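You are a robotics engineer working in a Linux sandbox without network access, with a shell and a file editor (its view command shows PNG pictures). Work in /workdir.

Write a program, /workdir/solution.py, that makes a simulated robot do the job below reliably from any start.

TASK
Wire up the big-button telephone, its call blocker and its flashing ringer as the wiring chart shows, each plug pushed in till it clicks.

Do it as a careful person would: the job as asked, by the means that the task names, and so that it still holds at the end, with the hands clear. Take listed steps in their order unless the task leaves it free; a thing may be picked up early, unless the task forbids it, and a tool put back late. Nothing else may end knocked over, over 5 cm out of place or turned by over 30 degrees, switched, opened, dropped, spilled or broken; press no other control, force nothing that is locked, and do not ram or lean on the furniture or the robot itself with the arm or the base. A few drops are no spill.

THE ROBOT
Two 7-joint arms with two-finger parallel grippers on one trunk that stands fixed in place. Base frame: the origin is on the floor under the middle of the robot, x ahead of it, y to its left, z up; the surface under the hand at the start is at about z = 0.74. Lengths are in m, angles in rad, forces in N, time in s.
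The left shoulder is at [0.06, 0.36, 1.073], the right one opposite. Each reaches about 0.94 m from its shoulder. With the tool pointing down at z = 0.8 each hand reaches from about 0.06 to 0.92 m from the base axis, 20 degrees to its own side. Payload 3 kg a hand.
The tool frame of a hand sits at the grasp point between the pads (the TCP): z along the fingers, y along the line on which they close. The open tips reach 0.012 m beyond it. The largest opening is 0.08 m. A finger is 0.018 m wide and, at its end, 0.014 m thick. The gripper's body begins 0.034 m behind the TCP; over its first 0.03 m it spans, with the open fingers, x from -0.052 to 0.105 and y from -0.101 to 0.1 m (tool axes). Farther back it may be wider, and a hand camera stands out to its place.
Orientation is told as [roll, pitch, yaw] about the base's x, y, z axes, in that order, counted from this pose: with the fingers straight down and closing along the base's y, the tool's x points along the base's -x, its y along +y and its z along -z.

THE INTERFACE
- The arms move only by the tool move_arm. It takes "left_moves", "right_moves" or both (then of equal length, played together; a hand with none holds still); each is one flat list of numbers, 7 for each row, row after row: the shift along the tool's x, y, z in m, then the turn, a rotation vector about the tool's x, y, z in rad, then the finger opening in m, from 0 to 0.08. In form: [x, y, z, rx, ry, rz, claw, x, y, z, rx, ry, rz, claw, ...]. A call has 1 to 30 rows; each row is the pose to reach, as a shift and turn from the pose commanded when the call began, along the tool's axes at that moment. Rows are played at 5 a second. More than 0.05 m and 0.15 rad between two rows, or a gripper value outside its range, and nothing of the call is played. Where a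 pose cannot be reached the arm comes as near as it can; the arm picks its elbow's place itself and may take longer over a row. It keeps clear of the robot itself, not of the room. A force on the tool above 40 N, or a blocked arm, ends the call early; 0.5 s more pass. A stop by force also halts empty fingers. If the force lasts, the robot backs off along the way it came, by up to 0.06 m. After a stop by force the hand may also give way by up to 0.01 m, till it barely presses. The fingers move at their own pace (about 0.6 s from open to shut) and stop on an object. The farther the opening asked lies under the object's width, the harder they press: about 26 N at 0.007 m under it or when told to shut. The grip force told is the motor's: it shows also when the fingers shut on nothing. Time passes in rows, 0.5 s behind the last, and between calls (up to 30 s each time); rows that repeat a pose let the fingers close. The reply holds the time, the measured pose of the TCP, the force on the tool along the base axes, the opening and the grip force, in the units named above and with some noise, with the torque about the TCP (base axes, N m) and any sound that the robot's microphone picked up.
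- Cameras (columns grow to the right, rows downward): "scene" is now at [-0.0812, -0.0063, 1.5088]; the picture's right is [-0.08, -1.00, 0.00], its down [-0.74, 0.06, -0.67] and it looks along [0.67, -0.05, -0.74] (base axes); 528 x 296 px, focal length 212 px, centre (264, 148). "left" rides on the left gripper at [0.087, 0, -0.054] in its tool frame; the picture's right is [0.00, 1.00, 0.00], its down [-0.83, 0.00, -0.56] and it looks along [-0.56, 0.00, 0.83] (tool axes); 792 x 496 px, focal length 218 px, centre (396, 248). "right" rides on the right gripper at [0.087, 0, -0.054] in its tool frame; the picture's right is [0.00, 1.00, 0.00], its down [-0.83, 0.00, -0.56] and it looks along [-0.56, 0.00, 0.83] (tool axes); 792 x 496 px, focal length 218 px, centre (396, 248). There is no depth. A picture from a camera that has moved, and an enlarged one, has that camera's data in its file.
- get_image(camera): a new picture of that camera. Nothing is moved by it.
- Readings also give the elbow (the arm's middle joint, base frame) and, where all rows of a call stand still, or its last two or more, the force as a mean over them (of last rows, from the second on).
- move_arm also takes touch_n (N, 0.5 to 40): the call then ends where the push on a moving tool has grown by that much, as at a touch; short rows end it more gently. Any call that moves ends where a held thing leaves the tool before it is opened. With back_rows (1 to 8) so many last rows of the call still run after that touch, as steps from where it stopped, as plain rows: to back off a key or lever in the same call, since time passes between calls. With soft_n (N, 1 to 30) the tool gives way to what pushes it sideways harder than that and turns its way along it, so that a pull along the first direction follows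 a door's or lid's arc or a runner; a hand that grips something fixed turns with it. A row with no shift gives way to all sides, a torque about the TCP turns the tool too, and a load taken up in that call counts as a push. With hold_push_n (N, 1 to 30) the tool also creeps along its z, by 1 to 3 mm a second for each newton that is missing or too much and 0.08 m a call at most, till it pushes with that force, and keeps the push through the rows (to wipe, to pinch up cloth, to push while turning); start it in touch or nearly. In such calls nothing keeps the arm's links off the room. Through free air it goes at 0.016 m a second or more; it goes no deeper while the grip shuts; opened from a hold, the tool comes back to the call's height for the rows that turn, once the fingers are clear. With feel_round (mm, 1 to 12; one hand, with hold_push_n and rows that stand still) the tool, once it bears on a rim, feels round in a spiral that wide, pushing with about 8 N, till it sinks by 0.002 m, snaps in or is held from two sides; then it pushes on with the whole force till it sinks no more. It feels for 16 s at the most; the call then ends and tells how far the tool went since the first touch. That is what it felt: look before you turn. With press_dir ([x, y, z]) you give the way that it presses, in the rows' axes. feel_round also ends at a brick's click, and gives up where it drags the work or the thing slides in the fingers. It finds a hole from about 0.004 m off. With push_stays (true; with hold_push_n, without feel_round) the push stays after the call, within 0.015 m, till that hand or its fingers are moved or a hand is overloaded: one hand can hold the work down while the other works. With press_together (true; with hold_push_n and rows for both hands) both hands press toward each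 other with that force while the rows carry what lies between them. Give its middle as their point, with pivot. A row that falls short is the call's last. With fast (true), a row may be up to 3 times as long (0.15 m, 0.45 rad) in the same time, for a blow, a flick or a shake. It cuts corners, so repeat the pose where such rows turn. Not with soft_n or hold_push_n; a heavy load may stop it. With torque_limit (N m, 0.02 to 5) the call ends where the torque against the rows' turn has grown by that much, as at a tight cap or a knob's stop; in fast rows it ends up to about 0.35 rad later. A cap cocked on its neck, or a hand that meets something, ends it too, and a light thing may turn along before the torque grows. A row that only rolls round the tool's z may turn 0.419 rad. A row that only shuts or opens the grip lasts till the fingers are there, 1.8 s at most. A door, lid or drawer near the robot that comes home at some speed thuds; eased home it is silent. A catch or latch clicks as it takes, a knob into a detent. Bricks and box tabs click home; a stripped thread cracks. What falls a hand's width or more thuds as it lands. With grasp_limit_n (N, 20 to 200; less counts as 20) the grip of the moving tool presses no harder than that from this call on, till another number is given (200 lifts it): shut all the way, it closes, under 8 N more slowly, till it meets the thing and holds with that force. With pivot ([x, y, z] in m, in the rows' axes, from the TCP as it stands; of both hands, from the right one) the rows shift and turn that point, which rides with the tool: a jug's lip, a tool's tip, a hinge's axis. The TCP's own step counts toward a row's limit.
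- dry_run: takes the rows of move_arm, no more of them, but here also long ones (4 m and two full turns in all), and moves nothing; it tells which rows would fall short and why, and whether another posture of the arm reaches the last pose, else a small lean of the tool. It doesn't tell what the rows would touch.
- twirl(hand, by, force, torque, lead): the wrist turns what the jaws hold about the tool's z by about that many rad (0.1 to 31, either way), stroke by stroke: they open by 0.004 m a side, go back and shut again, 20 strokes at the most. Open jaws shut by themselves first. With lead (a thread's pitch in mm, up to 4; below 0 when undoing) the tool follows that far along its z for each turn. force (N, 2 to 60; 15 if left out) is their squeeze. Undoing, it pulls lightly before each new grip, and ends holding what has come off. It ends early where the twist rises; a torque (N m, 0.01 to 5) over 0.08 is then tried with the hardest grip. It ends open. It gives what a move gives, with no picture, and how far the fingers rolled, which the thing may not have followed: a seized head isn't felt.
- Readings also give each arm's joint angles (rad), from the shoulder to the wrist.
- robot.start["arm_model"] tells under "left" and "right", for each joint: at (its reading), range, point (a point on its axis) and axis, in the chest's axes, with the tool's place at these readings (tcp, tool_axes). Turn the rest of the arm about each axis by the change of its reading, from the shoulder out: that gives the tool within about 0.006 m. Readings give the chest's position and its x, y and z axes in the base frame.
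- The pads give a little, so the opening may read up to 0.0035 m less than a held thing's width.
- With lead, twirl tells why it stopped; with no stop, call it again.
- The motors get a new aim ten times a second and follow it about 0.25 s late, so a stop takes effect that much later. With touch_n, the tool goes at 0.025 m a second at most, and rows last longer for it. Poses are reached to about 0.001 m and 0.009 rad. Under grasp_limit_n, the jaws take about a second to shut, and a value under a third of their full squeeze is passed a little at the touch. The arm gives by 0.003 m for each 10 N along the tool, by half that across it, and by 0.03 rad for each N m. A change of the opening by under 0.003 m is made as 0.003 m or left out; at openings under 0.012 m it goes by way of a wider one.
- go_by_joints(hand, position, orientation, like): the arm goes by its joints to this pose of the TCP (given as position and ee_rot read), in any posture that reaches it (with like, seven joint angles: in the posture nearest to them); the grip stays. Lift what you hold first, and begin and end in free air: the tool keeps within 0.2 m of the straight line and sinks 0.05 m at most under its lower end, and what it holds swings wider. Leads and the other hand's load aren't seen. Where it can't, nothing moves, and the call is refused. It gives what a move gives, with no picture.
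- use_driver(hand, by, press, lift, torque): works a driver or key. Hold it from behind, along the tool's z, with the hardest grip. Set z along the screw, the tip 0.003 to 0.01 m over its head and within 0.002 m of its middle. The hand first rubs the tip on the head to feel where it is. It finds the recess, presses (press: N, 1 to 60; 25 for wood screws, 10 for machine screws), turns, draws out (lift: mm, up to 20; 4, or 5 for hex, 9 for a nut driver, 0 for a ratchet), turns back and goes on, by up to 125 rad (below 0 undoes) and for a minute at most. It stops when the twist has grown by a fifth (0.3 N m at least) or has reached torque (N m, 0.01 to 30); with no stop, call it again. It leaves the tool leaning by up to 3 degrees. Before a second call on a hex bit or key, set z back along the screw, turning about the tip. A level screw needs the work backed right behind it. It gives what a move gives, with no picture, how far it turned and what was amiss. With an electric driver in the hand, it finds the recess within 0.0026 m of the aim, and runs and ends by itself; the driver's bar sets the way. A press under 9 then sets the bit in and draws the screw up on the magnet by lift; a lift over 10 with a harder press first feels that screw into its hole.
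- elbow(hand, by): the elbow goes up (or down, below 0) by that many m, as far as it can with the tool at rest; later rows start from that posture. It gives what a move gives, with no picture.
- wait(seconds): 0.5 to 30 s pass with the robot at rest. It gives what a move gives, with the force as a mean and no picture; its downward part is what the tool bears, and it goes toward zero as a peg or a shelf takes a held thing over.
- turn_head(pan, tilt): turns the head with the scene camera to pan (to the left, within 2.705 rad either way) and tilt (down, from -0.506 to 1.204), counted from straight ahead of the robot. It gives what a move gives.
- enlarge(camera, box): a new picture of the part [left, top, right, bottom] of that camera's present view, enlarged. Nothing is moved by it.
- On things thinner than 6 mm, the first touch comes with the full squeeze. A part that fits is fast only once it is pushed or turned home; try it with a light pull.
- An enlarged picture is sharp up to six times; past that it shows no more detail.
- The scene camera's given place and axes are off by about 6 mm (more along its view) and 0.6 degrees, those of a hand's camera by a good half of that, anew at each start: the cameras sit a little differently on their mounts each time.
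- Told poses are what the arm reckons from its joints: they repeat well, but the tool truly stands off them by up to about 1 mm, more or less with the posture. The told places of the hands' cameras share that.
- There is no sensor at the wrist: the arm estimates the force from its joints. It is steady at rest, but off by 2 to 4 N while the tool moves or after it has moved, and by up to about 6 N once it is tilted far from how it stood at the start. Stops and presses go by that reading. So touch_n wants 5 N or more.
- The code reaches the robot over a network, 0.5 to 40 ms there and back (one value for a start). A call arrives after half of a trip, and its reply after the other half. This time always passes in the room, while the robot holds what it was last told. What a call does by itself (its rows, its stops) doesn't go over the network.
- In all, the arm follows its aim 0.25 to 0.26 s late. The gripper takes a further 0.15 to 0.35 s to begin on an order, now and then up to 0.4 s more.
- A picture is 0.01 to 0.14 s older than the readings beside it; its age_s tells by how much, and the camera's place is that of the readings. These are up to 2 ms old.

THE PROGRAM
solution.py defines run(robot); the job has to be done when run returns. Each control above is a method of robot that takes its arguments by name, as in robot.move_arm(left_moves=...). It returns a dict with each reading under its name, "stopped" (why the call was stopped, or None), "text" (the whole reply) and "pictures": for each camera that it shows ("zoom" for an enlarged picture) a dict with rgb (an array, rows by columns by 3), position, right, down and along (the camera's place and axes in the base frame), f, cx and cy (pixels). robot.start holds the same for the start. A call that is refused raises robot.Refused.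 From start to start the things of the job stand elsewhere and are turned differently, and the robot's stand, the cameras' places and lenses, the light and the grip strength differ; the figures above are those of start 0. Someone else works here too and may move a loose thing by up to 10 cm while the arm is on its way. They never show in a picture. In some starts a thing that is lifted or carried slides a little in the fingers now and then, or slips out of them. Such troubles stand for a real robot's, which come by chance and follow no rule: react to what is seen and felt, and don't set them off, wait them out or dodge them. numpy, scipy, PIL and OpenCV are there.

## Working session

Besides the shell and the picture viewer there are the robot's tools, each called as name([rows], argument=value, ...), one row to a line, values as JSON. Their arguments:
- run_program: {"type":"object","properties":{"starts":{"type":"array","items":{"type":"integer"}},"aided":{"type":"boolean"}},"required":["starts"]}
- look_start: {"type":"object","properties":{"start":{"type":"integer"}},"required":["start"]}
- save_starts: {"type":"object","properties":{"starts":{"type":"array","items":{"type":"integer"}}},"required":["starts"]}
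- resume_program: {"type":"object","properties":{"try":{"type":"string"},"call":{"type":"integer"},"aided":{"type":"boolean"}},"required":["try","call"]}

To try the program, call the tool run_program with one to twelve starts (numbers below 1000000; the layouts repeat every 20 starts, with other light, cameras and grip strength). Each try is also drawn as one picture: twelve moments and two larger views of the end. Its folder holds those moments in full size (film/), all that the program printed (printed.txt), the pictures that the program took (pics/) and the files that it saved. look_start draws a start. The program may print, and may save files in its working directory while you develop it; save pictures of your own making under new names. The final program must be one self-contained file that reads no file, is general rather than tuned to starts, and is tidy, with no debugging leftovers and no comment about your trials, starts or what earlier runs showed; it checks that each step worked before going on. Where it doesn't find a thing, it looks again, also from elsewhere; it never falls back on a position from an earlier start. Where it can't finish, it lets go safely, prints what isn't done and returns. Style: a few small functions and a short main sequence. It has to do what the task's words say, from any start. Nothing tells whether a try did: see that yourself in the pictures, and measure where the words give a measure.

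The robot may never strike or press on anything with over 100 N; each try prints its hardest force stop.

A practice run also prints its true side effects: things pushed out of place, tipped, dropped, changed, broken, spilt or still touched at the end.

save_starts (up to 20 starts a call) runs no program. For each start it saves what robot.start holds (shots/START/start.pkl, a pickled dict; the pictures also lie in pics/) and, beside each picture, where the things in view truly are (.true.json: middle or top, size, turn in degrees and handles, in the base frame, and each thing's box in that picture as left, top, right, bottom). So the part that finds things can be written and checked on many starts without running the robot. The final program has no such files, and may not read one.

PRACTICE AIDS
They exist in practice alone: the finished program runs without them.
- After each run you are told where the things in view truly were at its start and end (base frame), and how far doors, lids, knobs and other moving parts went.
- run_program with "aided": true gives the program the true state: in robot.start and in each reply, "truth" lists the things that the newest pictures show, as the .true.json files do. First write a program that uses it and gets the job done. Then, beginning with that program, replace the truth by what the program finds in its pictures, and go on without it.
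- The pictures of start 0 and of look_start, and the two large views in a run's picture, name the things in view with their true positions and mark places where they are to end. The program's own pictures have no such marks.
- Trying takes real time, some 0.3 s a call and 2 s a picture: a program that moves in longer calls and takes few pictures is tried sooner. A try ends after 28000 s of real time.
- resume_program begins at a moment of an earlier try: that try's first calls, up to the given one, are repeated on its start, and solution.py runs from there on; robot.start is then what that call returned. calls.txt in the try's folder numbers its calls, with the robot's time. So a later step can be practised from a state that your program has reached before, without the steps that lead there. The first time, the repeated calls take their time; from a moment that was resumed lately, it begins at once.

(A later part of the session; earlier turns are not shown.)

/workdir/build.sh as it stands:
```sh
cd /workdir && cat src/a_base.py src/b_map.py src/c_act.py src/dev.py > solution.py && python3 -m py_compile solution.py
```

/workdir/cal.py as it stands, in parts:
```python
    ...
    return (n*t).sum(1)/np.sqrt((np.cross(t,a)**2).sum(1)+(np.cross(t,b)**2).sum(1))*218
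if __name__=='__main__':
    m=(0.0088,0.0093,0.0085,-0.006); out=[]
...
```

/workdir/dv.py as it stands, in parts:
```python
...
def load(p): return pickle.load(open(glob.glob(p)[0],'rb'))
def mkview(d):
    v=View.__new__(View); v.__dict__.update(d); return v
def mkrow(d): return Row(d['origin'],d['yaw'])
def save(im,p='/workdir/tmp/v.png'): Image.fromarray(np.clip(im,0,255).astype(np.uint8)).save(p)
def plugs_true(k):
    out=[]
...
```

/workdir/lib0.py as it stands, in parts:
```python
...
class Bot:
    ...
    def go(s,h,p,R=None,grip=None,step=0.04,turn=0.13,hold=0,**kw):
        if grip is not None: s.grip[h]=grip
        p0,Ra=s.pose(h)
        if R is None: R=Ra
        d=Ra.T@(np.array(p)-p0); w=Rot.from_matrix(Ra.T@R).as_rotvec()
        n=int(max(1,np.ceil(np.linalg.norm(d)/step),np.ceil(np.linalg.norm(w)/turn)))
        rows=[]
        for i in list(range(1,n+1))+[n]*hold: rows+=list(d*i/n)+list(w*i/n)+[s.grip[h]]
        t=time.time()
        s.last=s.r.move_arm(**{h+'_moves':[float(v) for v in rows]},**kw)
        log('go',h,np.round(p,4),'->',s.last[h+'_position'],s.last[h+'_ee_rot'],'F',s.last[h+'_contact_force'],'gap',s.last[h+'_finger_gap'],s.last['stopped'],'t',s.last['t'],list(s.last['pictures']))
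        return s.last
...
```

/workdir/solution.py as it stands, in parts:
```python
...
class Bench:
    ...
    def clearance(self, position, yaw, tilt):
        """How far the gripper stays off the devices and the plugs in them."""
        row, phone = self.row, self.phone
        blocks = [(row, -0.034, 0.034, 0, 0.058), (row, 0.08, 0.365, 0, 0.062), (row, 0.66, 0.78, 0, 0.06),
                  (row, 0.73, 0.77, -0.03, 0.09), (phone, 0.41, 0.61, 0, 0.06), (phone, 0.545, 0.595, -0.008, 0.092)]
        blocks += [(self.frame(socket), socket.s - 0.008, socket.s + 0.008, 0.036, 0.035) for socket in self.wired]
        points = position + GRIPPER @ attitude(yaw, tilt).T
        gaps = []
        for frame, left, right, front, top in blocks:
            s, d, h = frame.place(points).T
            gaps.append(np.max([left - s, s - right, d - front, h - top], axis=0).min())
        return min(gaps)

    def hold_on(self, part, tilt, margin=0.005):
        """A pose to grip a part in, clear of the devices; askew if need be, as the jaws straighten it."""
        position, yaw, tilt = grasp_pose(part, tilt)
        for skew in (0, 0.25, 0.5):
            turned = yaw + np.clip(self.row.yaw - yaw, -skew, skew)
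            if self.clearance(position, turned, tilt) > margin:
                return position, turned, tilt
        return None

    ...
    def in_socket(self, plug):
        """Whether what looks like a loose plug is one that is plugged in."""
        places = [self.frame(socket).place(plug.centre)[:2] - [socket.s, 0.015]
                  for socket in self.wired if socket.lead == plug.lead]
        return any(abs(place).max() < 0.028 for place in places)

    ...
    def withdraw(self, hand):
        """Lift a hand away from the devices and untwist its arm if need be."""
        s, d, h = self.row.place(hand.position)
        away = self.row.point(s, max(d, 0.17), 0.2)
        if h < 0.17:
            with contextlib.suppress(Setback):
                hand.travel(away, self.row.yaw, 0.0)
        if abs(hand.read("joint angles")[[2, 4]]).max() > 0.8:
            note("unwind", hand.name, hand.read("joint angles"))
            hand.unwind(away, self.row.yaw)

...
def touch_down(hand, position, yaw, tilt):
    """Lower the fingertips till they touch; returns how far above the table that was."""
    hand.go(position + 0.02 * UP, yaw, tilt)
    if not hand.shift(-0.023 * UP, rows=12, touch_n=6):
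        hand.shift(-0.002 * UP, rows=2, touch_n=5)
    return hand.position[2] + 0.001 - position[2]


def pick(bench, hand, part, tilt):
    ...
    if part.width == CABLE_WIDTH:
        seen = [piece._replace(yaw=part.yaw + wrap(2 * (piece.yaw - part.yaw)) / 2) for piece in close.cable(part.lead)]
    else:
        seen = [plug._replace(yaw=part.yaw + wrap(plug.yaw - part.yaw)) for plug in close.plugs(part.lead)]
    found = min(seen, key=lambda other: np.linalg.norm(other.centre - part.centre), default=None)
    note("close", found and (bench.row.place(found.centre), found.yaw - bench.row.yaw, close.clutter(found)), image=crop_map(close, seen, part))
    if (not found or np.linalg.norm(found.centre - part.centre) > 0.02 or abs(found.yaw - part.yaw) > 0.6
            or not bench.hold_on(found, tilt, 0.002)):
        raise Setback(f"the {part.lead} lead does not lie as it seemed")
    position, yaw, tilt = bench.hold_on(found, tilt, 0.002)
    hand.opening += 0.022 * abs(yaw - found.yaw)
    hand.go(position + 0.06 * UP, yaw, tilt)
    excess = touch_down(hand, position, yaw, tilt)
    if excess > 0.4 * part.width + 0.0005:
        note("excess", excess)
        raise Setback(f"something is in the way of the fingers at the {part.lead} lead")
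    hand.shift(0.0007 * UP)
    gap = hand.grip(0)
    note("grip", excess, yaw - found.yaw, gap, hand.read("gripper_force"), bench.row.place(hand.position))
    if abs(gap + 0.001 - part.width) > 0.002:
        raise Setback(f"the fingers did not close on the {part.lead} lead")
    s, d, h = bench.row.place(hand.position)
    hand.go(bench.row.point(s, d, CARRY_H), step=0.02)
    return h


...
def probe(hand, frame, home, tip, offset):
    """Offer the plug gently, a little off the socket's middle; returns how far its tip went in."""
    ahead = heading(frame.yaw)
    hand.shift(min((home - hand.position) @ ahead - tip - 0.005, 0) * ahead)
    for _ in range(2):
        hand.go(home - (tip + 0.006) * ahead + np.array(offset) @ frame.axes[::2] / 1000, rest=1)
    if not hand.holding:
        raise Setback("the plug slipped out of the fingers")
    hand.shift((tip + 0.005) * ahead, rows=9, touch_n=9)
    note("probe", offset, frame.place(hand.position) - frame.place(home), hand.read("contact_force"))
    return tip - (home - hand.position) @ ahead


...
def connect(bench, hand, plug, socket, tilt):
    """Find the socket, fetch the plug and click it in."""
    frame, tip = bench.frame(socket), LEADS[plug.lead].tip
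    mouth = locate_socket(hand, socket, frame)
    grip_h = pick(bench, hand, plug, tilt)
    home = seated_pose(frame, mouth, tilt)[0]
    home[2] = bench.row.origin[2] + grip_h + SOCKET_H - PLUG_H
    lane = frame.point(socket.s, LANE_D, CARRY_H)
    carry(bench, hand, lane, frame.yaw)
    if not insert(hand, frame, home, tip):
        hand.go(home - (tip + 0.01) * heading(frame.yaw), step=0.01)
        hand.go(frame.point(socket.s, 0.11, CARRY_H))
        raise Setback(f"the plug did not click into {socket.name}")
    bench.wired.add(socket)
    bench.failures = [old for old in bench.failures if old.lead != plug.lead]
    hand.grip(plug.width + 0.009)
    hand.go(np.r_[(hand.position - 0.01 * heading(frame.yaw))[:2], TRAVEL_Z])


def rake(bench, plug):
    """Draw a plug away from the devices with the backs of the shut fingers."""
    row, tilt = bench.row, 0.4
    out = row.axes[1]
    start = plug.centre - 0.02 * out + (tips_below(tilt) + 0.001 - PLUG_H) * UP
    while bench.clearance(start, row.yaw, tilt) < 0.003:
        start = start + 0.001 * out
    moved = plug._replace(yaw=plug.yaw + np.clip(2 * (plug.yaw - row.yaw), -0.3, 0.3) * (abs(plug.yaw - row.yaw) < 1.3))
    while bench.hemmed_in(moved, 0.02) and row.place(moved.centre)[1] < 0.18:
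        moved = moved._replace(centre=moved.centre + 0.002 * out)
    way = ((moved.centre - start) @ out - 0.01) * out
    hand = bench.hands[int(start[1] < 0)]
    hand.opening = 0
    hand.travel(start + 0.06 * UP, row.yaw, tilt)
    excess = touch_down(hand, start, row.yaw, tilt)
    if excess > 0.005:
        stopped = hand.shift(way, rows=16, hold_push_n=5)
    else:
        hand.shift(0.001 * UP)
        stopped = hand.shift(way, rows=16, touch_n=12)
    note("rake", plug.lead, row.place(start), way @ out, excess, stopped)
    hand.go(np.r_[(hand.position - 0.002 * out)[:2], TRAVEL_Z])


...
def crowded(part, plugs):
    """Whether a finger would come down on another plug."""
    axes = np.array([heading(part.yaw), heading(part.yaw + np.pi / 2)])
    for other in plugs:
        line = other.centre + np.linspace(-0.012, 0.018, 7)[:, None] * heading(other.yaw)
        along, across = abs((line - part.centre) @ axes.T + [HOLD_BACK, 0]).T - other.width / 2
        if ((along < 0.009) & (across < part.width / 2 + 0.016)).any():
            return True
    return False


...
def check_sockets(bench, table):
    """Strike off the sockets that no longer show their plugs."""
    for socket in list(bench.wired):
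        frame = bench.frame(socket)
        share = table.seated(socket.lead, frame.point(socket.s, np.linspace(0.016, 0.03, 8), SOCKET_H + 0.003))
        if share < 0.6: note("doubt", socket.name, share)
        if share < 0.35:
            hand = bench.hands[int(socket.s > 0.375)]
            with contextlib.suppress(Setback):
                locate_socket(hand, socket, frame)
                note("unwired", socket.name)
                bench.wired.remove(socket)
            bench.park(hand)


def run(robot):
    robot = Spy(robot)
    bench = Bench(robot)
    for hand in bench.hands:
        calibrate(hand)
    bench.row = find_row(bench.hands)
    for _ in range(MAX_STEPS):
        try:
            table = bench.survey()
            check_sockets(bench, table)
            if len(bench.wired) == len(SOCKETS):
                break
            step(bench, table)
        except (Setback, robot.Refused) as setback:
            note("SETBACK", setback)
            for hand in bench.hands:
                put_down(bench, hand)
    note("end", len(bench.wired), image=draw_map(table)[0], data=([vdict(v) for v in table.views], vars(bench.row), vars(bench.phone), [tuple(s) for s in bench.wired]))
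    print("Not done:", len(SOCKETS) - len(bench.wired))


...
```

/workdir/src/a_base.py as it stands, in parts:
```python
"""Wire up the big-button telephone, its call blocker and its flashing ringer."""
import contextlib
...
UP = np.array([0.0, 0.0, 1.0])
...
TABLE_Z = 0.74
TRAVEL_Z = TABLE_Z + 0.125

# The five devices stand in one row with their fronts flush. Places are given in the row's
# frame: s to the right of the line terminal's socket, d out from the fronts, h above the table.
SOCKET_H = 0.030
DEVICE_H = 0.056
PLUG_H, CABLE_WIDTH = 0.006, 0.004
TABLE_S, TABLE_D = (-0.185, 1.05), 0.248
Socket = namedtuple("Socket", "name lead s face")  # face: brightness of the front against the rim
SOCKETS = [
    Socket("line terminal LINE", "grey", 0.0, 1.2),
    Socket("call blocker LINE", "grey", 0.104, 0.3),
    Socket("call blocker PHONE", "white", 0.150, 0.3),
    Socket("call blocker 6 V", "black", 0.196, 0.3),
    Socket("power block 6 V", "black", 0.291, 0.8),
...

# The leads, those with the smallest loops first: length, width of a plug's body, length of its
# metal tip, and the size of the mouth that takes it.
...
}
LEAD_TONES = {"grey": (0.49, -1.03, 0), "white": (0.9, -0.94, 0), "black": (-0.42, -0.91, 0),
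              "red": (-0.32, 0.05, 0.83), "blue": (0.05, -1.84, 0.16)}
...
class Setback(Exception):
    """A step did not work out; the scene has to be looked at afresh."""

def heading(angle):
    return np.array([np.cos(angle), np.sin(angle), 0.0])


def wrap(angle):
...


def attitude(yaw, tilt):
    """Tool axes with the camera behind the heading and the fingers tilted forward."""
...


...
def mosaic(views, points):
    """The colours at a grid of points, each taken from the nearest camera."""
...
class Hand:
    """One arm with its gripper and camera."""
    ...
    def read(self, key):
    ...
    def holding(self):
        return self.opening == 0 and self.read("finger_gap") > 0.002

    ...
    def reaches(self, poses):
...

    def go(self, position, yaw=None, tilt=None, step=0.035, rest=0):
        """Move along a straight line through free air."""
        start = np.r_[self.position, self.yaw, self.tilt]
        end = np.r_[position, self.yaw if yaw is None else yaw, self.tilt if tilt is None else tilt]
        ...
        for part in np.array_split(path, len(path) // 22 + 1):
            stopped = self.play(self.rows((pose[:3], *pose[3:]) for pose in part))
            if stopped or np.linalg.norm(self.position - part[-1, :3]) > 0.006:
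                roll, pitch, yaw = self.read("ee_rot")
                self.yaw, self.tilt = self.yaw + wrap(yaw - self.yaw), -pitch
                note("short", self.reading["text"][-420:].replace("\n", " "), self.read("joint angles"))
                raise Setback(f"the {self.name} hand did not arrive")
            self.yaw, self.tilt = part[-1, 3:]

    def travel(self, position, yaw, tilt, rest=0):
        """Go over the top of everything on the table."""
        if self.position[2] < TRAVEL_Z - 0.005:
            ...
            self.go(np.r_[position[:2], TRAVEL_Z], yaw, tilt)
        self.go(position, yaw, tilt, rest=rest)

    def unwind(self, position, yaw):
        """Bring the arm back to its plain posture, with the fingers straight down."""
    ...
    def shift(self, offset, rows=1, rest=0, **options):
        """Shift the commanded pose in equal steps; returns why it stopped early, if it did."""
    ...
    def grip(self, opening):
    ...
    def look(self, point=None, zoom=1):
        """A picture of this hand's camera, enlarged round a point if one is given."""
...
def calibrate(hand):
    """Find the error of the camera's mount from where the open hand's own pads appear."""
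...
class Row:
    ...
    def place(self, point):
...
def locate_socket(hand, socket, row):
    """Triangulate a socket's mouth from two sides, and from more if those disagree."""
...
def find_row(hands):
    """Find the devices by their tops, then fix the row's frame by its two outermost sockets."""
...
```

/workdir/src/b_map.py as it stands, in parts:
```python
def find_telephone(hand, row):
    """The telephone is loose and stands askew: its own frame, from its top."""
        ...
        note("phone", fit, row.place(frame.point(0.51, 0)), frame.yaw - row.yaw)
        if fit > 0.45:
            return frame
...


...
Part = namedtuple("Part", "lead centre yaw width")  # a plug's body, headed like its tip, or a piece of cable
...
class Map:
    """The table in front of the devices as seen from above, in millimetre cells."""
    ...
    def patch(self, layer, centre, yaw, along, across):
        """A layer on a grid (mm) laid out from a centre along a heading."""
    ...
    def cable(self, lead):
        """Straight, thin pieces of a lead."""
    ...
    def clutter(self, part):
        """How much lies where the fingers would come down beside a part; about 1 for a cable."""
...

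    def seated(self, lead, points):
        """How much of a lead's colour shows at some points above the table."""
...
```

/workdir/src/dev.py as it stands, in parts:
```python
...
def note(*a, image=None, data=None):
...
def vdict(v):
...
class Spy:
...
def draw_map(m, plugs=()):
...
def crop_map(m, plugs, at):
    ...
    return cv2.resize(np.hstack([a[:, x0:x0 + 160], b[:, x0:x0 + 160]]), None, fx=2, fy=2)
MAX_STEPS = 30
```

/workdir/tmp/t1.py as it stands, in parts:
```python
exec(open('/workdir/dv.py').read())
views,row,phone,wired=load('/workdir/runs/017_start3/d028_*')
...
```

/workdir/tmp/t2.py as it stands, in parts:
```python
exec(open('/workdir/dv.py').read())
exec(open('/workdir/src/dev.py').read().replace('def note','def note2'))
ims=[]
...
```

View /workdir/tmp/v.png

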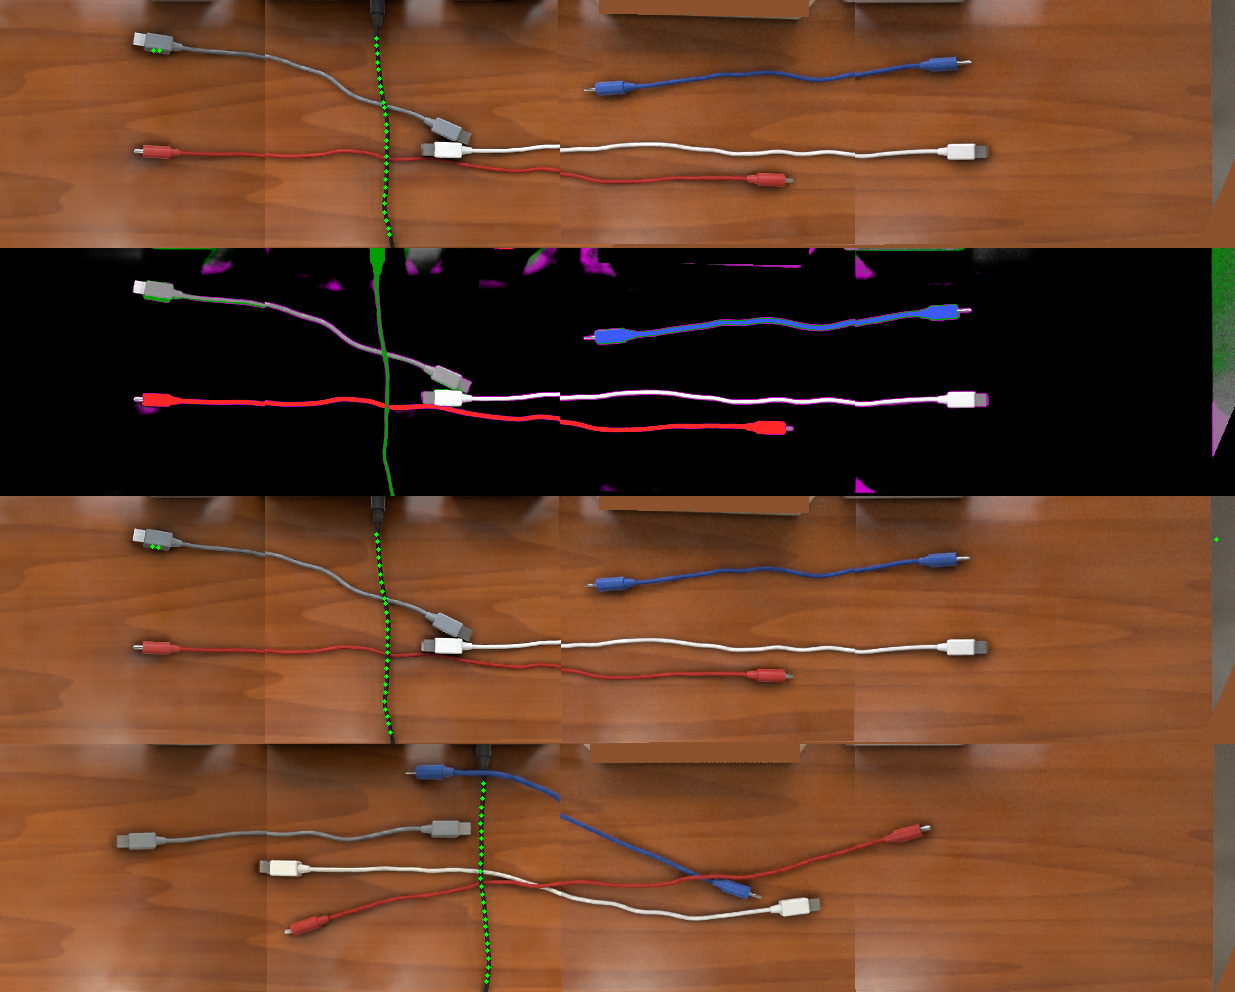

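```bash
cd /workdir && cp src/c_act.py tmp/c_act_018.py && cat > src/c_act.py <<'E'


# ---------------------------------------------------------------- the bench

TILTS = (0.12, 0.3, 0.4)  # forward tilts of the fingers; the greater reach farther and clear the handset
HOLD_BACK = 0.005  # the TCP grips this far behind the middle of a plug's body
LANE_D, CARRY_H = 0.115, 0.065
PROBES = [(0, 0), (0, -2.2), (0, 2.2), (-2, 0), (2, 0), (0, -4.4), (0, 4.4), (0, 6.6), (0, -6.6)]  # mm aside, up
GRIPPER = np.array([(x, y, -0.034) for x in (-0.018, 0.018) for y in np.arange(-0.1, 0.101, 0.005)]
                   + [(x, y, z) for x, z in ((-0.052, -0.046), (0.087, -0.041)) for y in (-0.018, 0, 0.018)]
                   + [(x, y, z) for x in (-0.009, 0.009) for y, z in
                      ((-0.026, 0.012), (0, 0.012), (0.026, 0.012), (-0.045, -0.012), (0.045, -0.012))])


class Bench:
    """The hands, where the devices stand, which sockets have their plugs and what has been tried."""

    def __init__(self, robot):
        self.hands = [Hand(robot, "left"), Hand(robot, "right")]
        self.row = self.phone = None
        self.wired = set()
        self.attempts = []
        self.viewpoints = itertools.cycle((0.0, 0.03, -0.03))

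    def frame(self, socket):
        return self.phone if socket.name.startswith("telephone") else self.row

    def hands_for(self, point):
        return self.hands[::1 if point[1] > 0 else -1]

    def open_sockets(self, lead):
        return [socket for socket in SOCKETS if socket.lead == lead and socket not in self.wired]

    def anchor(self, lead):
        """Where the cable leaves the socket if one end of the lead is plugged in."""
        ends = [socket for socket in self.wired if socket.lead == lead]
        return self.frame(ends[0]).point(ends[0].s, 0.036, PLUG_H) if ends else None

    def in_socket(self, plug):
        """Whether what looks like a loose plug is one that is plugged in."""
        return any(distance(plug.centre, self.frame(socket).point(socket.s, 0.015, PLUG_H)) < 0.03
                   for socket in self.wired if socket.lead == plug.lead)

    def tried(self, lead, at=None):
        """How often a lead was tackled, anywhere or at one place, since a plug of it last went in."""
        return sum(old.lead == lead and (at is None or distance(old.centre, at) < 0.012) for old in self.attempts)

    def clearance(self, position, yaw, tilt):
        """How far the gripper stays off the devices and the plugs in them."""
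        row, phone = self.row, self.phone
        blocks = [(row, -0.034, 0.034, 0, 0.058), (row, 0.08, 0.365, 0, 0.062), (row, 0.66, 0.78, 0, 0.06),
                  (row, 0.73, 0.77, -0.03, 0.09), (phone, 0.41, 0.61, 0, 0.06), (phone, 0.545, 0.595, -0.008, 0.092)]
        blocks += [(self.frame(socket), socket.s - 0.008, socket.s + 0.008, 0.036, 0.035) for socket in self.wired]
        points = position + GRIPPER @ attitude(yaw, tilt).T
        gaps = []
        for frame, left, right, front, top in blocks:
            s, d, h = frame.place(points).T
            gaps.append(np.max([left - s, s - right, d - front, h - top], axis=0).min())
        return min(gaps)

    def hemmed_in(self, part, margin=0.005):
        return self.clearance(*grasp_pose(part, TILTS[0])) < margin

    def hold_on(self, part, tilt, margin=0.005):
        """A pose to grip a part in, clear of the devices; askew if need be, as the jaws straighten it."""
        position, yaw, tilt = grasp_pose(part, tilt)
        for skew in (0, 0.25, 0.5):
            turned = yaw + np.clip(self.row.yaw - yaw, -skew, skew)
            if self.clearance(position, turned, tilt) > margin:
                return position, turned, tilt
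        return None

    def withdraw(self, hand):
        """Lift a hand away from the devices and untwist its arm if need be."""
        s, d, h = self.row.place(hand.position)
        away = self.row.point(s, max(d, 0.17), 0.2)
        if h < 0.17:
            with contextlib.suppress(Setback):
                hand.travel(away, self.row.yaw, 0.0)
        if abs(hand.read("joint angles")[[2, 4]]).max() > 0.8:
            note("unwind", hand.name, hand.read("joint angles"))
            hand.unwind(away, self.row.yaw)
        hand.opening = 0.08

    def look_down(self, hand, s):
        hand.travel(self.row.point(s, 0.06, 0.18), self.row.yaw, -0.2, rest=1)
        return hand.look(self.row.point(s, 0.145), 1.6)

    def survey(self):
        """Map the table from four places, other ones each time; the hands end up out of each other's way."""
        middle, views = 0.375 + next(self.viewpoints), []
        for hand in sorted(self.hands, key=lambda hand: abs(self.row.place(hand.position)[0] - middle)):
            self.withdraw(hand)
            if hand.name == "right":
                self.phone = find_telephone(hand, self.row)
            views += [self.look_down(hand, middle - hand.side * aside) for aside in (0.15, 0.44)]
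        return Map(views, self.row, self.phone)


# ---------------------------------------------------------------- handling

def tips_below(tilt):
    return 0.012 * np.cos(tilt) + 0.009 * abs(np.sin(tilt))


def grasp_pose(part, tilt):
    return part.centre - HOLD_BACK * heading(part.yaw) + (tips_below(tilt) + 0.001 - PLUG_H) * UP, part.yaw, tilt


def hover_pose(part):
    return np.r_[(part.centre + 0.055 * heading(part.yaw))[:2], TRAVEL_Z], part.yaw, -0.05


def seated_pose(frame, mouth, tilt):
    return grasp_pose(Part(None, mouth - BODY_LENGTH / 2 * heading(frame.yaw), frame.yaw, None), tilt)


def touch_down(hand, position, yaw, tilt):
    """Lower the fingertips till they touch; returns how far above the table that was."""
    hand.travel(position + 0.06 * UP, yaw, tilt)
    hand.go(position + 0.018 * UP, touch_n=SNAG_N)
    if not hand.shift(-0.021 * UP, rows=11, touch_n=6):
        hand.shift(-0.002 * UP, rows=2, touch_n=5)
    return hand.position[2] + 0.001 - position[2]


def rise(hand):
    hand.shift(max(TABLE_Z + 0.075 - hand.position[2], 0.001) * UP, rows=3, touch_n=SNAG_N)
    hand.shift(max(TRAVEL_Z - hand.position[2], 0.001) * UP, rows=5)


def look_closely(bench, hand, part):
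    """The same part as seen from close above."""
    hand.travel(*hover_pose(part), rest=1)
    close = Map([hand.look(part.centre, 1.6)], bench.row, bench.phone)
    if part.width == CABLE_WIDTH:
        seen = [piece._replace(yaw=part.yaw + wrap(2 * (piece.yaw - part.yaw)) / 2) for piece in close.cable(part.lead)]
    else:
        seen = [plug._replace(yaw=part.yaw + wrap(plug.yaw - part.yaw)) for plug in close.plugs(part.lead)]
    found = min(seen, key=lambda other: distance(other.centre, part.centre), default=None)
    note("close", found and (bench.row.place(found.centre), found.yaw - bench.row.yaw, close.clutter(found)), image=crop_map(close, seen, part))
    if not found or distance(found.centre, part.centre) > 0.02 or abs(found.yaw - part.yaw) > 0.6:
        raise Setback(f"the {part.lead} lead does not lie as it seemed")
    return found


def pick(bench, hand, part, tilt, squarely=False):
    """Take a part by its sides and lift it; returns the height at which it was gripped."""
    hand.opening = part.width + 0.008
    part = look_closely(bench, hand, part)
    pose = bench.hold_on(part, tilt, 0.002)
    if not pose:
        raise Setback(f"the {part.lead} lead lies too near to the devices")
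    hand.opening += 0.022 * abs(pose[1] - part.yaw)
    excess = touch_down(hand, *pose)
    if excess > (0.0025 if squarely else 0.4 * part.width + 0.0005):
        note("excess", excess)
        raise Setback(f"something is in the way of the fingers at the {part.lead} lead")
    hand.shift(0.0007 * UP)
    gap = hand.grip(0)
    note("grip", excess, pose[1] - part.yaw, gap, hand.read("gripper_force"), bench.row.place(hand.position))
    if abs(gap + 0.001 - part.width) > 0.002:
        raise Setback(f"the fingers did not close on the {part.lead} lead")
    s, d, h = bench.row.place(hand.position)
    hand.go(bench.row.point(s, d, CARRY_H), touch_n=SNAG_N)
    return h


def put_down(hand):
    """Set what the hand holds on the table and lift the open fingers off it."""
    if hand.holding:
        hand.shift((TABLE_Z + tips_below(hand.tilt) + 0.004 - hand.position[2]) * UP, rows=14, touch_n=6)
    if hand.opening < 0.02:
        hand.grip(0.022)
    if hand.position[2] < TRAVEL_Z - 0.005:
        rise(hand)


def carry(bench, hand, place, yaw):
    """Take what is held low over the table, first away from the devices, and stop if it snags."""
    s, d, _ = bench.row.place(hand.position)
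    to_s, to_d, _ = bench.row.place(place)
    if d < LANE_D - 0.02:
        hand.go(bench.row.point(s + 0.3 * (to_s - s), min(LANE_D, to_d), CARRY_H), touch_n=SNAG_N)
    hand.go(bench.row.point(to_s, to_d, CARRY_H), yaw, touch_n=SNAG_N)


def probe(hand, frame, home, tip, offset):
    """Offer the plug gently, a little off the socket's middle; returns how far its tip went in."""
    ahead = heading(frame.yaw)
    hand.shift(min((home - hand.position) @ ahead - tip - 0.005, 0) * ahead)
    for _ in range(2):
        hand.go(home - (tip + 0.007) * ahead + np.array(offset) @ frame.axes[::2] / 1000, rest=1)
    if not hand.holding:
        raise Setback("the plug slipped out of the fingers")
    hand.shift((tip + 0.006) * ahead, rows=9, touch_n=9)
    note("probe", offset, frame.place(hand.position) - frame.place(home), hand.read("contact_force"))
    return tip - (home - hand.position) @ ahead


def find_mouth(hand, frame, home, tip):
    """Feel the tip of the held plug into the socket."""
    hand.go(home - (tip + 0.012) * heading(frame.yaw), touch_n=SNAG_N)
    depths = {}
    for offset in PROBES:
        depths[offset] = probe(hand, frame, home, tip, offset)
        if hand.clicked or depths[offset] > min(0.002, min(depths.values()) + 0.0035):
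            return
    probe(hand, frame, home, tip, max(depths, key=depths.get))


def push(hand, ahead, limit):
    """Push on, yielding sideways, till it clicks, stands firm or reaches a limit; returns whether it stood firm."""
    firm = False
    while not (hand.clicked or firm) and (limit - hand.position) @ ahead > 0:
        force = hand.read("contact_force")
        aside = force - force @ ahead * ahead
        stopped = hand.shift(0.001 * ahead + 0.0001 * (aside - np.clip(aside, -5, 5)), rest=1)
        firm = bool(stopped) or -hand.read("contact_force") @ ahead > PUSH_N
    note("push", hand.clicked, firm, (hand.position - limit) @ ahead, hand.read("contact_force"))
    hand.shift(0.00012 * hand.read("contact_force"))
    return firm


def press_from_behind(hand, ahead, home, width):
    """Let the plug find its own line in the socket and press on its back; returns whether it is home."""
    start = hand.position
    slid = np.clip((start - home) @ ahead + 0.005, 0, 0.009)
    behind = BODY_LENGTH / 2 - HOLD_BACK + 0.009 + 0.012 * np.sin(hand.tilt)
    hand.grip(width + 0.004)
    hand.shift(-(behind + slid + 0.003) * ahead, rows=4)
    hand.grip(0.008)
    hand.shift((behind + slid - 0.003) * ahead, rows=10, touch_n=8)
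    firm = push(hand, ahead, start - 0.003 * ahead)
    note("press", hand.clicked, firm, (home - hand.position) @ ahead - behind, hand.read("finger_gap"))
    return hand.clicked or firm and (home - hand.position) @ ahead < behind + 0.0025


def draw_out(hand, ahead, width):
    """Take hold again of a plug that sticks half way, and draw it out."""
    hand.grip(width + 0.006)
    hand.shift(0.016 * ahead, rows=8, touch_n=8)
    hand.grip(0)
    hand.shift(-0.05 * ahead, rows=14, touch_n=PUSH_N)


# ---------------------------------------------------------------- ways to tackle a plug

Job = namedtuple("Job", "plug socket table others")  # a plug, its socket, the map and the other loose plugs


def connect(bench, job):
    """Find the socket, fetch the plug and click it in."""
    plug, socket = job.plug, job.socket
    frame, (hand, tilt) = bench.frame(socket), plan_connection(bench, job)
    ahead = heading(frame.yaw)
    home = seated_pose(frame, locate_socket(hand, socket, frame), tilt)[0]
    grip_h = pick(bench, hand, plug, tilt, squarely=bench.tried(plug.lead) < 5 and not dangles(bench, job))
    home[2] = bench.row.origin[2] + grip_h + SOCKET_H - PLUG_H
    carry(bench, hand, frame.point(socket.s, LANE_D), frame.yaw)
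    hand.clicked = False
    find_mouth(hand, frame, home, LEADS[plug.lead].tip)
    push(hand, ahead, home + 0.035 * ahead)
    if not hand.clicked and not press_from_behind(hand, ahead, home, plug.width):
        draw_out(hand, ahead, plug.width)
        raise Setback(f"the plug did not click into {socket.name}")
    bench.wired.add(socket)
    bench.attempts = [old for old in bench.attempts if old.lead != plug.lead]
    hand.grip(plug.width + 0.009)
    hand.shift(-0.006 * ahead)
    rise(hand)


def plan_connection(bench, job):
    """A hand and a tilt that serve both at the plug and at its socket."""
    frame = bench.frame(job.socket)
    mouth = frame.point(job.socket.s, 0, SOCKET_H)
    room = {tilt: bench.clearance(*seated_pose(frame, mouth, tilt)) for tilt in TILTS}
    for hand, tilt in itertools.product(bench.hands_for(mouth), TILTS):
        hold = bench.hold_on(job.plug, tilt)
        path = [hover_pose(job.plug), hold, (frame.point(job.socket.s, LANE_D, CARRY_H), frame.yaw, tilt),
                seated_pose(frame, mouth + 0.02 * heading(frame.yaw), tilt)]
        if hold and room[tilt] >= min(0.0025, max(room.values())) and hand.reaches(path):
            note("connect", hand.name, job.socket.name, tilt, room[tilt])
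            return hand, tilt
    raise NoWay(f"no hand gets the {job.plug.lead} plug to {job.socket.name}")


def rake(bench, job):
    """Draw a plug away from the devices with the backs of the shut fingers."""
    plug, row, tilt = job.plug, bench.row, 0.4
    out = row.axes[1]
    start = plug.centre - 0.02 * out + (tips_below(tilt) + 0.001 - PLUG_H) * UP
    while bench.clearance(start, row.yaw, tilt) < 0.003:
        start = start + 0.001 * out
    askew = plug.yaw - row.yaw
    moved = plug._replace(centre=plug.centre + 0.02 * out,
                          yaw=plug.yaw + np.clip(2 * askew, -0.3, 0.3) * (abs(askew) < 1.3))
    while bench.hemmed_in(moved, 0.02) and row.place(moved.centre)[1] < 0.18:
        moved = moved._replace(centre=moved.centre + 0.002 * out)
    if (start - plug.centre) @ out > 0.012 or row.place(moved.centre)[1] > 0.2:
        raise NoWay(f"the {plug.lead} plug cannot be drawn out")
    way = ((moved.centre - start) @ out - 0.01) * out
    hand = bench.hands_for(start)[0]
    hand.opening = 0
    excess = touch_down(hand, start, row.yaw, tilt)
    if excess > 0.005:
        stopped = hand.shift(way, rows=16, hold_push_n=5)
    else:
        hand.shift(0.001 * UP)
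        stopped = hand.shift(way, rows=16, touch_n=SNAG_N)
    note("rake", plug.lead, row.place(start)[:2], way @ out, excess, bool(stopped))
    hand.shift(0.004 * UP - 0.002 * out)
    rise(hand)


def move_by_body(bench, job):
    """Take the plug and lay it in a better place."""
    tilts = [tilt for tilt in TILTS if bench.hold_on(job.plug, tilt)]
    lay_elsewhere(bench, job, [(0, job.plug, tilt) for tilt in tilts[:1]])


def move_by_cable(bench, job):
    """Pinch the cable behind a plug that cannot be taken, and lay the plug in a better place."""
    anchor, holds = bench.anchor(job.plug.lead), []
    for piece, turn in itertools.product(job.table.cable(job.plug.lead), (0, np.pi)):
        piece = piece._replace(yaw=wrap(piece.yaw + turn))
        apart = distance(piece.centre, job.plug.centre)
        raised = anchor is not None and distance(piece.centre, anchor) < 0.08
        if 0.03 < apart < 0.25 and abs(piece.yaw - bench.row.yaw) < 2 and not (raised or bench.hemmed_in(piece)):
            holds.append((15 * apart + 2 * job.table.clutter(piece) + 5 * crowded(piece, job.others)
                          + 5 * fenced(bench, piece, job.socket, finished(bench), 0.005)
                          + 2 * bench.tried(None, piece.centre), piece, 0.0))
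    lay_elsewhere(bench, job, sorted(holds, key=lambda hold: hold[0])[:4])


def lay_elsewhere(bench, job, holds):
    """Carry out the best move that a hand can make with one of the holds."""
    moves = [(cost + more, part, target, tilt) for cost, part, tilt in holds for more, target in places(bench, job, part)]
    for cost, part, target, tilt in sorted(moves, key=lambda move: move[0])[:30]:
        for hand in bench.hands_for(part.centre):
            if hand.reaches([hover_pose(part), grasp_pose(part, tilt), grasp_pose(target, tilt)]):
                note("tug" if part.width == CABLE_WIDTH else "move", cost, bench.row.place(part.centre)[:2], bench.row.place(target.centre)[:2], target.yaw - part.yaw)
                bench.attempts.append(part._replace(lead=None))
                pick(bench, hand, part, tilt)
                carry(bench, hand, grasp_pose(target, tilt)[0], target.yaw)
                return put_down(hand)
    raise NoWay(f"the {job.plug.lead} lead offers no hold")


def places(bench, job, part):
    """Where a held part could be laid so that the plug lies well, each with its cost."""
    plug, row, anchor = job.plug, bench.row, bench.anchor(job.plug.lead)
    earlier = list(LEADS)[:list(LEADS).index(plug.lead)] + finished(bench)
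    slack = LEADS[plug.lead].length - 0.08 - distance(part.centre, plug.centre)
    for s, d, turn in itertools.product(row.place(plug.centre)[0] + np.arange(-0.15, 0.16, 0.025),
                                        np.arange(0.07, 0.22, 0.018), (0, -0.5, 0.5, -1.1, 1.1)):
        laid = plug._replace(centre=row.point(s, d, PLUG_H), yaw=wrap(plug.yaw + turn))
        target = part._replace(centre=laid.centre + Rotation.from_rotvec(turn * UP).apply(part.centre - plug.centre),
                               yaw=part.yaw + turn)
        way = laid.centre - plug.centre
        taut = anchor is not None and distance(target.centre, anchor) > max(slack, distance(part.centre, anchor))
        on_table = -0.13 < s < 0.9 and all(row.place(point)[1] < 0.235
                                           for point in (target.centre, laid.centre - 0.06 * heading(laid.yaw)))
        if (on_table and np.linalg.norm(way) > 0.025 and not taut
                and not bench.hemmed_in(target) and not bench.hemmed_in(laid, 0.015)):
            yield (5 * np.linalg.norm(way) + 4 * max(-way @ heading(plug.yaw), 0) + 3 * abs(s - job.socket.s)
                   + 0.5 * abs(turn) + 5 * max(abs(laid.yaw - row.yaw) - 1.6, 0) + job.table.clutter(laid)
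                   + 5 * crowded(laid, job.others) + 6 * fenced(bench, laid, job.socket, earlier, 0.048)), target


# ---------------------------------------------------------------- choosing

def finished(bench):
    return [lead for lead in LEADS if not bench.open_sockets(lead)]


def crowded(part, plugs):
    """Whether a finger would come down on another plug."""
    axes = np.array([heading(part.yaw), heading(part.yaw + np.pi / 2)])
    for other in plugs:
        line = other.centre + np.linspace(-0.014, 0.022, 7)[:, None] * heading(other.yaw)
        along, across = abs((line - part.centre) @ axes.T + [HOLD_BACK, 0]).T - other.width / 2
        if ((along < 0.009) & (across < part.width / 2 + 0.017)).any():
            return True
    return False


def fenced(bench, part, socket, leads, margin):
    """Whether the loop of one of these leads, plugged in, cuts a part off from its socket."""
    s, d, _ = bench.row.place(part.centre)
    for lead in leads:
        left, right = (other.s for other in SOCKETS if other.lead == lead)
        if not left <= socket.s <= right:
            for at, extra in ((s, margin), ((s + socket.s) / 2, 0.005)):
                if np.hypot((2 * at - left - right) / (right - left + 2 * extra), d / (LEADS[lead].loop + extra)) < 1:
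                    return True
    return False


def dangles(bench, job):
    """Whether the other end of a lead that nothing holds hangs over the table's edge."""
    lead = job.plug.lead
    return (bench.anchor(lead) is None and all(other.lead != lead for other in job.others)
            and any(bench.row.place(piece.centre)[1] > TABLE_D - 0.025 for piece in job.table.cable(lead)))


def hidden_end(bench, table, lead):
    """Follow a cable to where its plug, which is not seen, must be."""
    points = [piece.centre for piece in table.cable(lead)]
    anchor = bench.anchor(lead)
    chain = points[len(points) // 2:][:1] if anchor is None else [anchor]
    while points:
        points.sort(key=lambda point: distance(point, chain[-1]))
        if distance(points[0], chain[-1]) > 0.06:
            break
        chain.append(points.pop(0))
    if len(chain) < 4:
        return None
    way = chain[-1] - chain[-4]
    yaw = np.arctan2(way[1], way[0])
    return Part(lead, chain[-1] + 0.08 * heading(yaw), yaw, 0.0)


def list_jobs(bench, table):
    """A job for each loose plug; the left end of a lead goes to its left socket."""
    plugs, jobs = [], []
    for lead in LEADS:
        wanted = len(bench.open_sockets(lead))
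        if wanted:
            seen = [plug for plug in table.plugs(lead) if not bench.in_socket(plug)][:wanted]
            plugs += seen or filter(None, [hidden_end(bench, table, lead)])
    for plug in plugs:
        sockets = bench.open_sockets(plug.lead)
        job = Job(plug, sockets[-1], table, [other for other in plugs if other is not plug])
        mate = next((other.centre for other in job.others if other.lead == plug.lead), plug.centre - heading(plug.yaw))
        leftmost = (plug.centre - mate) @ bench.row.axes[0] < 0
        jobs.append(job._replace(socket=sockets[0]) if leftmost and not dangles(bench, job) else job)
    return jobs


def obstructed(job):
    return crowded(job.plug, job.others) or job.table.covered(job.plug)


def effort(bench, job):
    """An end that pulls its lead along is better to begin with than one that pushes it, or one at the telephone."""
    plug, frame = job.plug, bench.frame(job.socket)
    backwards = (plug.centre - frame.point(job.socket.s, 0.1)) @ heading(plug.yaw)
    return np.clip(25 * backwards, 0, 3) + (frame is bench.phone) + obstructed(job) + bench.tried(plug.lead, plug.centre)


def choose(bench, jobs):
    """The next job, and whether its plug only has to make way for the loop of another lead."""
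    for job in jobs:
        if job.plug.width and dangles(bench, job) and bench.tried(job.plug.lead) < 6:
            return job, False
    lead = min((job.plug.lead for job in jobs), key=lambda lead: bench.tried(lead) // 10)
    in_the_way = [job for job in jobs if job.plug.width and bench.tried(job.plug.lead) < 8
                  and fenced(bench, job.plug, job.socket, [lead], 0.035)
                  and bench.tried(job.plug.lead, job.plug.centre) < (2 if bench.anchor(lead) is None else 4)]
    own = [job for job in jobs if job.plug.lead == lead]
    return min(in_the_way or own, key=lambda job: effort(bench, job)), bool(in_the_way)


def tackle(bench, job, making_way):
    """Take a plug a step on, in another way each time that it is still found as it was."""
    plug = job.plug
    if not plug.width:
        ways = [move_by_cable]
    elif fenced(bench, plug, job.socket, finished(bench), 0.005):
        ways = [move_by_cable] * 3 + [rake, connect]
    elif not any(bench.hold_on(plug, tilt) for tilt in TILTS):
        ways = [rake, rake, move_by_cable]
    elif dangles(bench, job):
        ways = [connect, connect, move_by_cable]
    elif obstructed(job):
        ways = [move_by_cable, move_by_body, rake, connect]
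    else:
        ways = [connect, move_by_body, move_by_cable, rake]
    ways = [way for way in ways if not (making_way and way is connect)]
    first = (bench.tried(plug.lead, plug.centre) + bench.tried(plug.lead) // 7) % len(ways)
    bench.attempts.append(plug)
    for way in dict.fromkeys(ways[first:] + ways[:first]):
        try:
            return way(bench, job)
        except NoWay as no:
            note("lay", no)


def check_sockets(bench, table):
    """Strike off the sockets that no longer show their plugs."""
    for socket in list(bench.wired):
        frame = bench.frame(socket)
        share = table.seated(socket.lead, frame.point(socket.s, np.linspace(0.016, 0.03, 8), SOCKET_H + 0.003))
        if share < 0.6: note("doubt", socket.name, share)
        if share < 0.35:
            hand = bench.hands[int(socket.s > 0.375)]
            parked = hand.position, hand.yaw, hand.tilt
            with contextlib.suppress(Setback):
                locate_socket(hand, socket, frame)
                note("unwired", socket.name)
                bench.wired.remove(socket)
            hand.travel(*parked)


def run(robot):
    robot = Spy(robot)
    bench = Bench(robot)
    for _ in range(MAX_STEPS):
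        try:
            if bench.row is None:
                for hand in bench.hands:
                    calibrate(hand)
                bench.row = find_row(bench.hands)
            table = bench.survey()
            check_sockets(bench, table)
            if len(bench.wired) == len(SOCKETS):
                break
            jobs = list_jobs(bench, table)
            note("survey", image=draw_map(table, [job.plug for job in jobs])[0], data=state(bench, table))
            if jobs:
                job, making_way = choose(bench, jobs)
                note("chosen", job.plug.lead + "*" * making_way, *bench.row.place(job.plug.centre), job.plug.yaw - bench.row.yaw, effort(bench, job))
                tackle(bench, job, making_way)
        except (Setback, robot.Refused) as setback:
            note("SETBACK", setback)
            for hand in bench.hands:
                put_down(hand)
    note("end", len(bench.wired), image=draw_map(table)[0], data=state(bench, table))
    print("Not done:", len(SOCKETS) - len(bench.wired))
E
python3 - <<'E'
p='/workdir/src/a_base.py'
s=open(p).read()
s=s.replace('''TRAVEL_Z = TABLE_Z + 0.125
''','''TRAVEL_Z = TABLE_Z + 0.125
SNAG_N, PUSH_N = 12, 31
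''')
s=s.replace('''PLUG_H, CABLE_WIDTH = 0.006, 0.004
TABLE_S, TABLE_D = (-0.185, 1.05), 0.248''','''PLUG_H, BODY_LENGTH, CABLE_WIDTH = 0.006, 0.026, 0.004
TABLE_S, TABLE_D = (-0.185, 1.0), 0.248''')
a=s.index('# The leads, those with the smallest'); b=s.index('LEAD_TONES')
s=s[:a]+'''# The leads in the order of wiring, the small loops first: length, how far the loop reaches out when it is
# plugged in, width of a plug's body, length of its metal tip, and the size of the mouth that takes it.
Lead = namedtuple("Lead", "length loop width tip mouth")
LEADS = {
    "grey": Lead(0.30, 0.137, 0.015, 0.014, (0.0130, 0.0091)),
    "black": Lead(0.31, 0.140, 0.012, 0.010, (0.0066, 0.0066)),
    "blue": Lead(0.33, 0.148, 0.012, 0.015, (0.0043, 0.0043)),
    "white": Lead(0.51, 0.180, 0.015, 0.014, (0.0130, 0.0091)),
    "red": Lead(0.61, 0.190, 0.012, 0.010, (0.0066, 0.0066)),
}
'''+s[b:]
s=s.replace('''def heading(angle):''','''class NoWay(Setback):
    """A way of tackling a plug is not open; nothing has been moved."""


def distance(first, second):
    return np.linalg.norm(first - second)


def heading(angle):''')
s=s.replace('''    def go(self, position, yaw=None, tilt=None, step=0.035, rest=0):
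        """Move along a straight line through free air."""''','''    def go(self, position, yaw=None, tilt=None, step=0.035, rest=0, **options):
        """Move along a straight line, and make sure of having arrived."""''')
s=s.replace('''for pose in part))
''','''for pose in part), **options)
''')
s=s.replace('''                note("short", self.reading["text"][-420:].replace("\\n", " "), self.read("joint angles"))
''','''                note("snag", str(stopped)[:18], self.position - part[-1, :3], self.position, self.read("contact_force"), self.read("joint angles"))
''')
s=s.replace('''        self.go(position, yaw, tilt, rest=rest)
''','''        self.go(position, yaw, tilt, step=0.015 if position[2] < TRAVEL_Z else 0.035, rest=rest)
''')
open(p,'w').write(s)

p='/workdir/src/b_map.py'
s=open(p).read()
s=s.replace('if fit > 0.45:','if fit > 0.4:')
s=s.replace('''    def seated(self''','''    def covered(self, plug):
        """Whether another lead lies across a plug."""
        others = sum(layer for lead, layer in self.colours.items() if lead != plug.lead)
        return self.patch(others, plug.centre, plug.yaw, np.arange(-20, 11), np.arange(-1, 2)).sum() > 9

    def seated(self''')
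open(p,'w').write(s)
p='/workdir/src/dev.py'
s=open(p).read()
s=s.replace('MAX_STEPS = 30','''def state(bench, table):
    return ([dict(vdict(v), rgb=cv2.imencode('.jpg', v.rgb, [1, 95])[1]) for v in table.views], vars(bench.row), vars(bench.phone), [tuple(s) for s in bench.wired])
MAX_STEPS = 34''')
open(p,'w').write(s)
p='/workdir/dv.py'
s=open(p).read()
s=s.replace("v.__dict__.update(d); return v","v.__dict__.update(d)\n    if v.rgb.ndim<3: v.rgb=cv2.imdecode(v.rgb,1)\n    return v")
open(p,'w').write(s)
E
sh build.sh
cat > tmp/t3.py <<'E'
exec(open('/workdir/dv.py').read())
import random,time
from multiprocessing import Pool
class B(Bench):
    def __init__(s): s.attempts=[]
def f(p):
    views,row,phone,wired=pickle.load(open(p,'rb')); b=B(); b.row=mkrow(row); b.phone=mkrow(phone); b.wired={Socket(*w) for w in wired}
    m=Map([mkview(v) for v in views],b.row,b.phone); out=[]
    for j in list_jobs(b,m):
        if not j.plug.width: continue
        o=sum(l for k,l in m.colours.items() if k!=j.plug.lead)
        c=m.patch(o,j.plug.centre,j.plug.yaw,np.arange(-20,11),np.arange(-1,2)).sum()
        pts=j.plug.centre+(np.arange(-40,40,.6)[:,None,None]*heading(j.plug.yaw)+np.arange(-22,22,.6)[None,:,None]*heading(j.plug.yaw+np.pi/2))/1000
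        out.append((float(c),j.plug.lead,mosaic(m.views,pts)))
    return out
if __name__=='__main__':
    ps=sorted(glob.glob('/workdir/runs/018_*/d*_survey.pkl'))[::4]
    R=sum(Pool(4).map(f,ps),[]); R.sort(key=lambda r:-r[0]); print(len(R),sum(r[0]>9 for r in R),sum(r[0]>3 for r in R))
    ims=[]
    for c,l,im in R[:40]:
        im=np.ascontiguousarray(im.astype(np.uint8)); cv2.putText(im,'%.0f'%c,(2,12),0,.45,(255,255,0),1); ims.append(im)
    save(np.vstack([np.hstack(ims[:20]),np.hstack(ims[20:40])]))
E
nproc; timeout 550 python3 tmp/t3.py
```

```text
2
276 59 115
```

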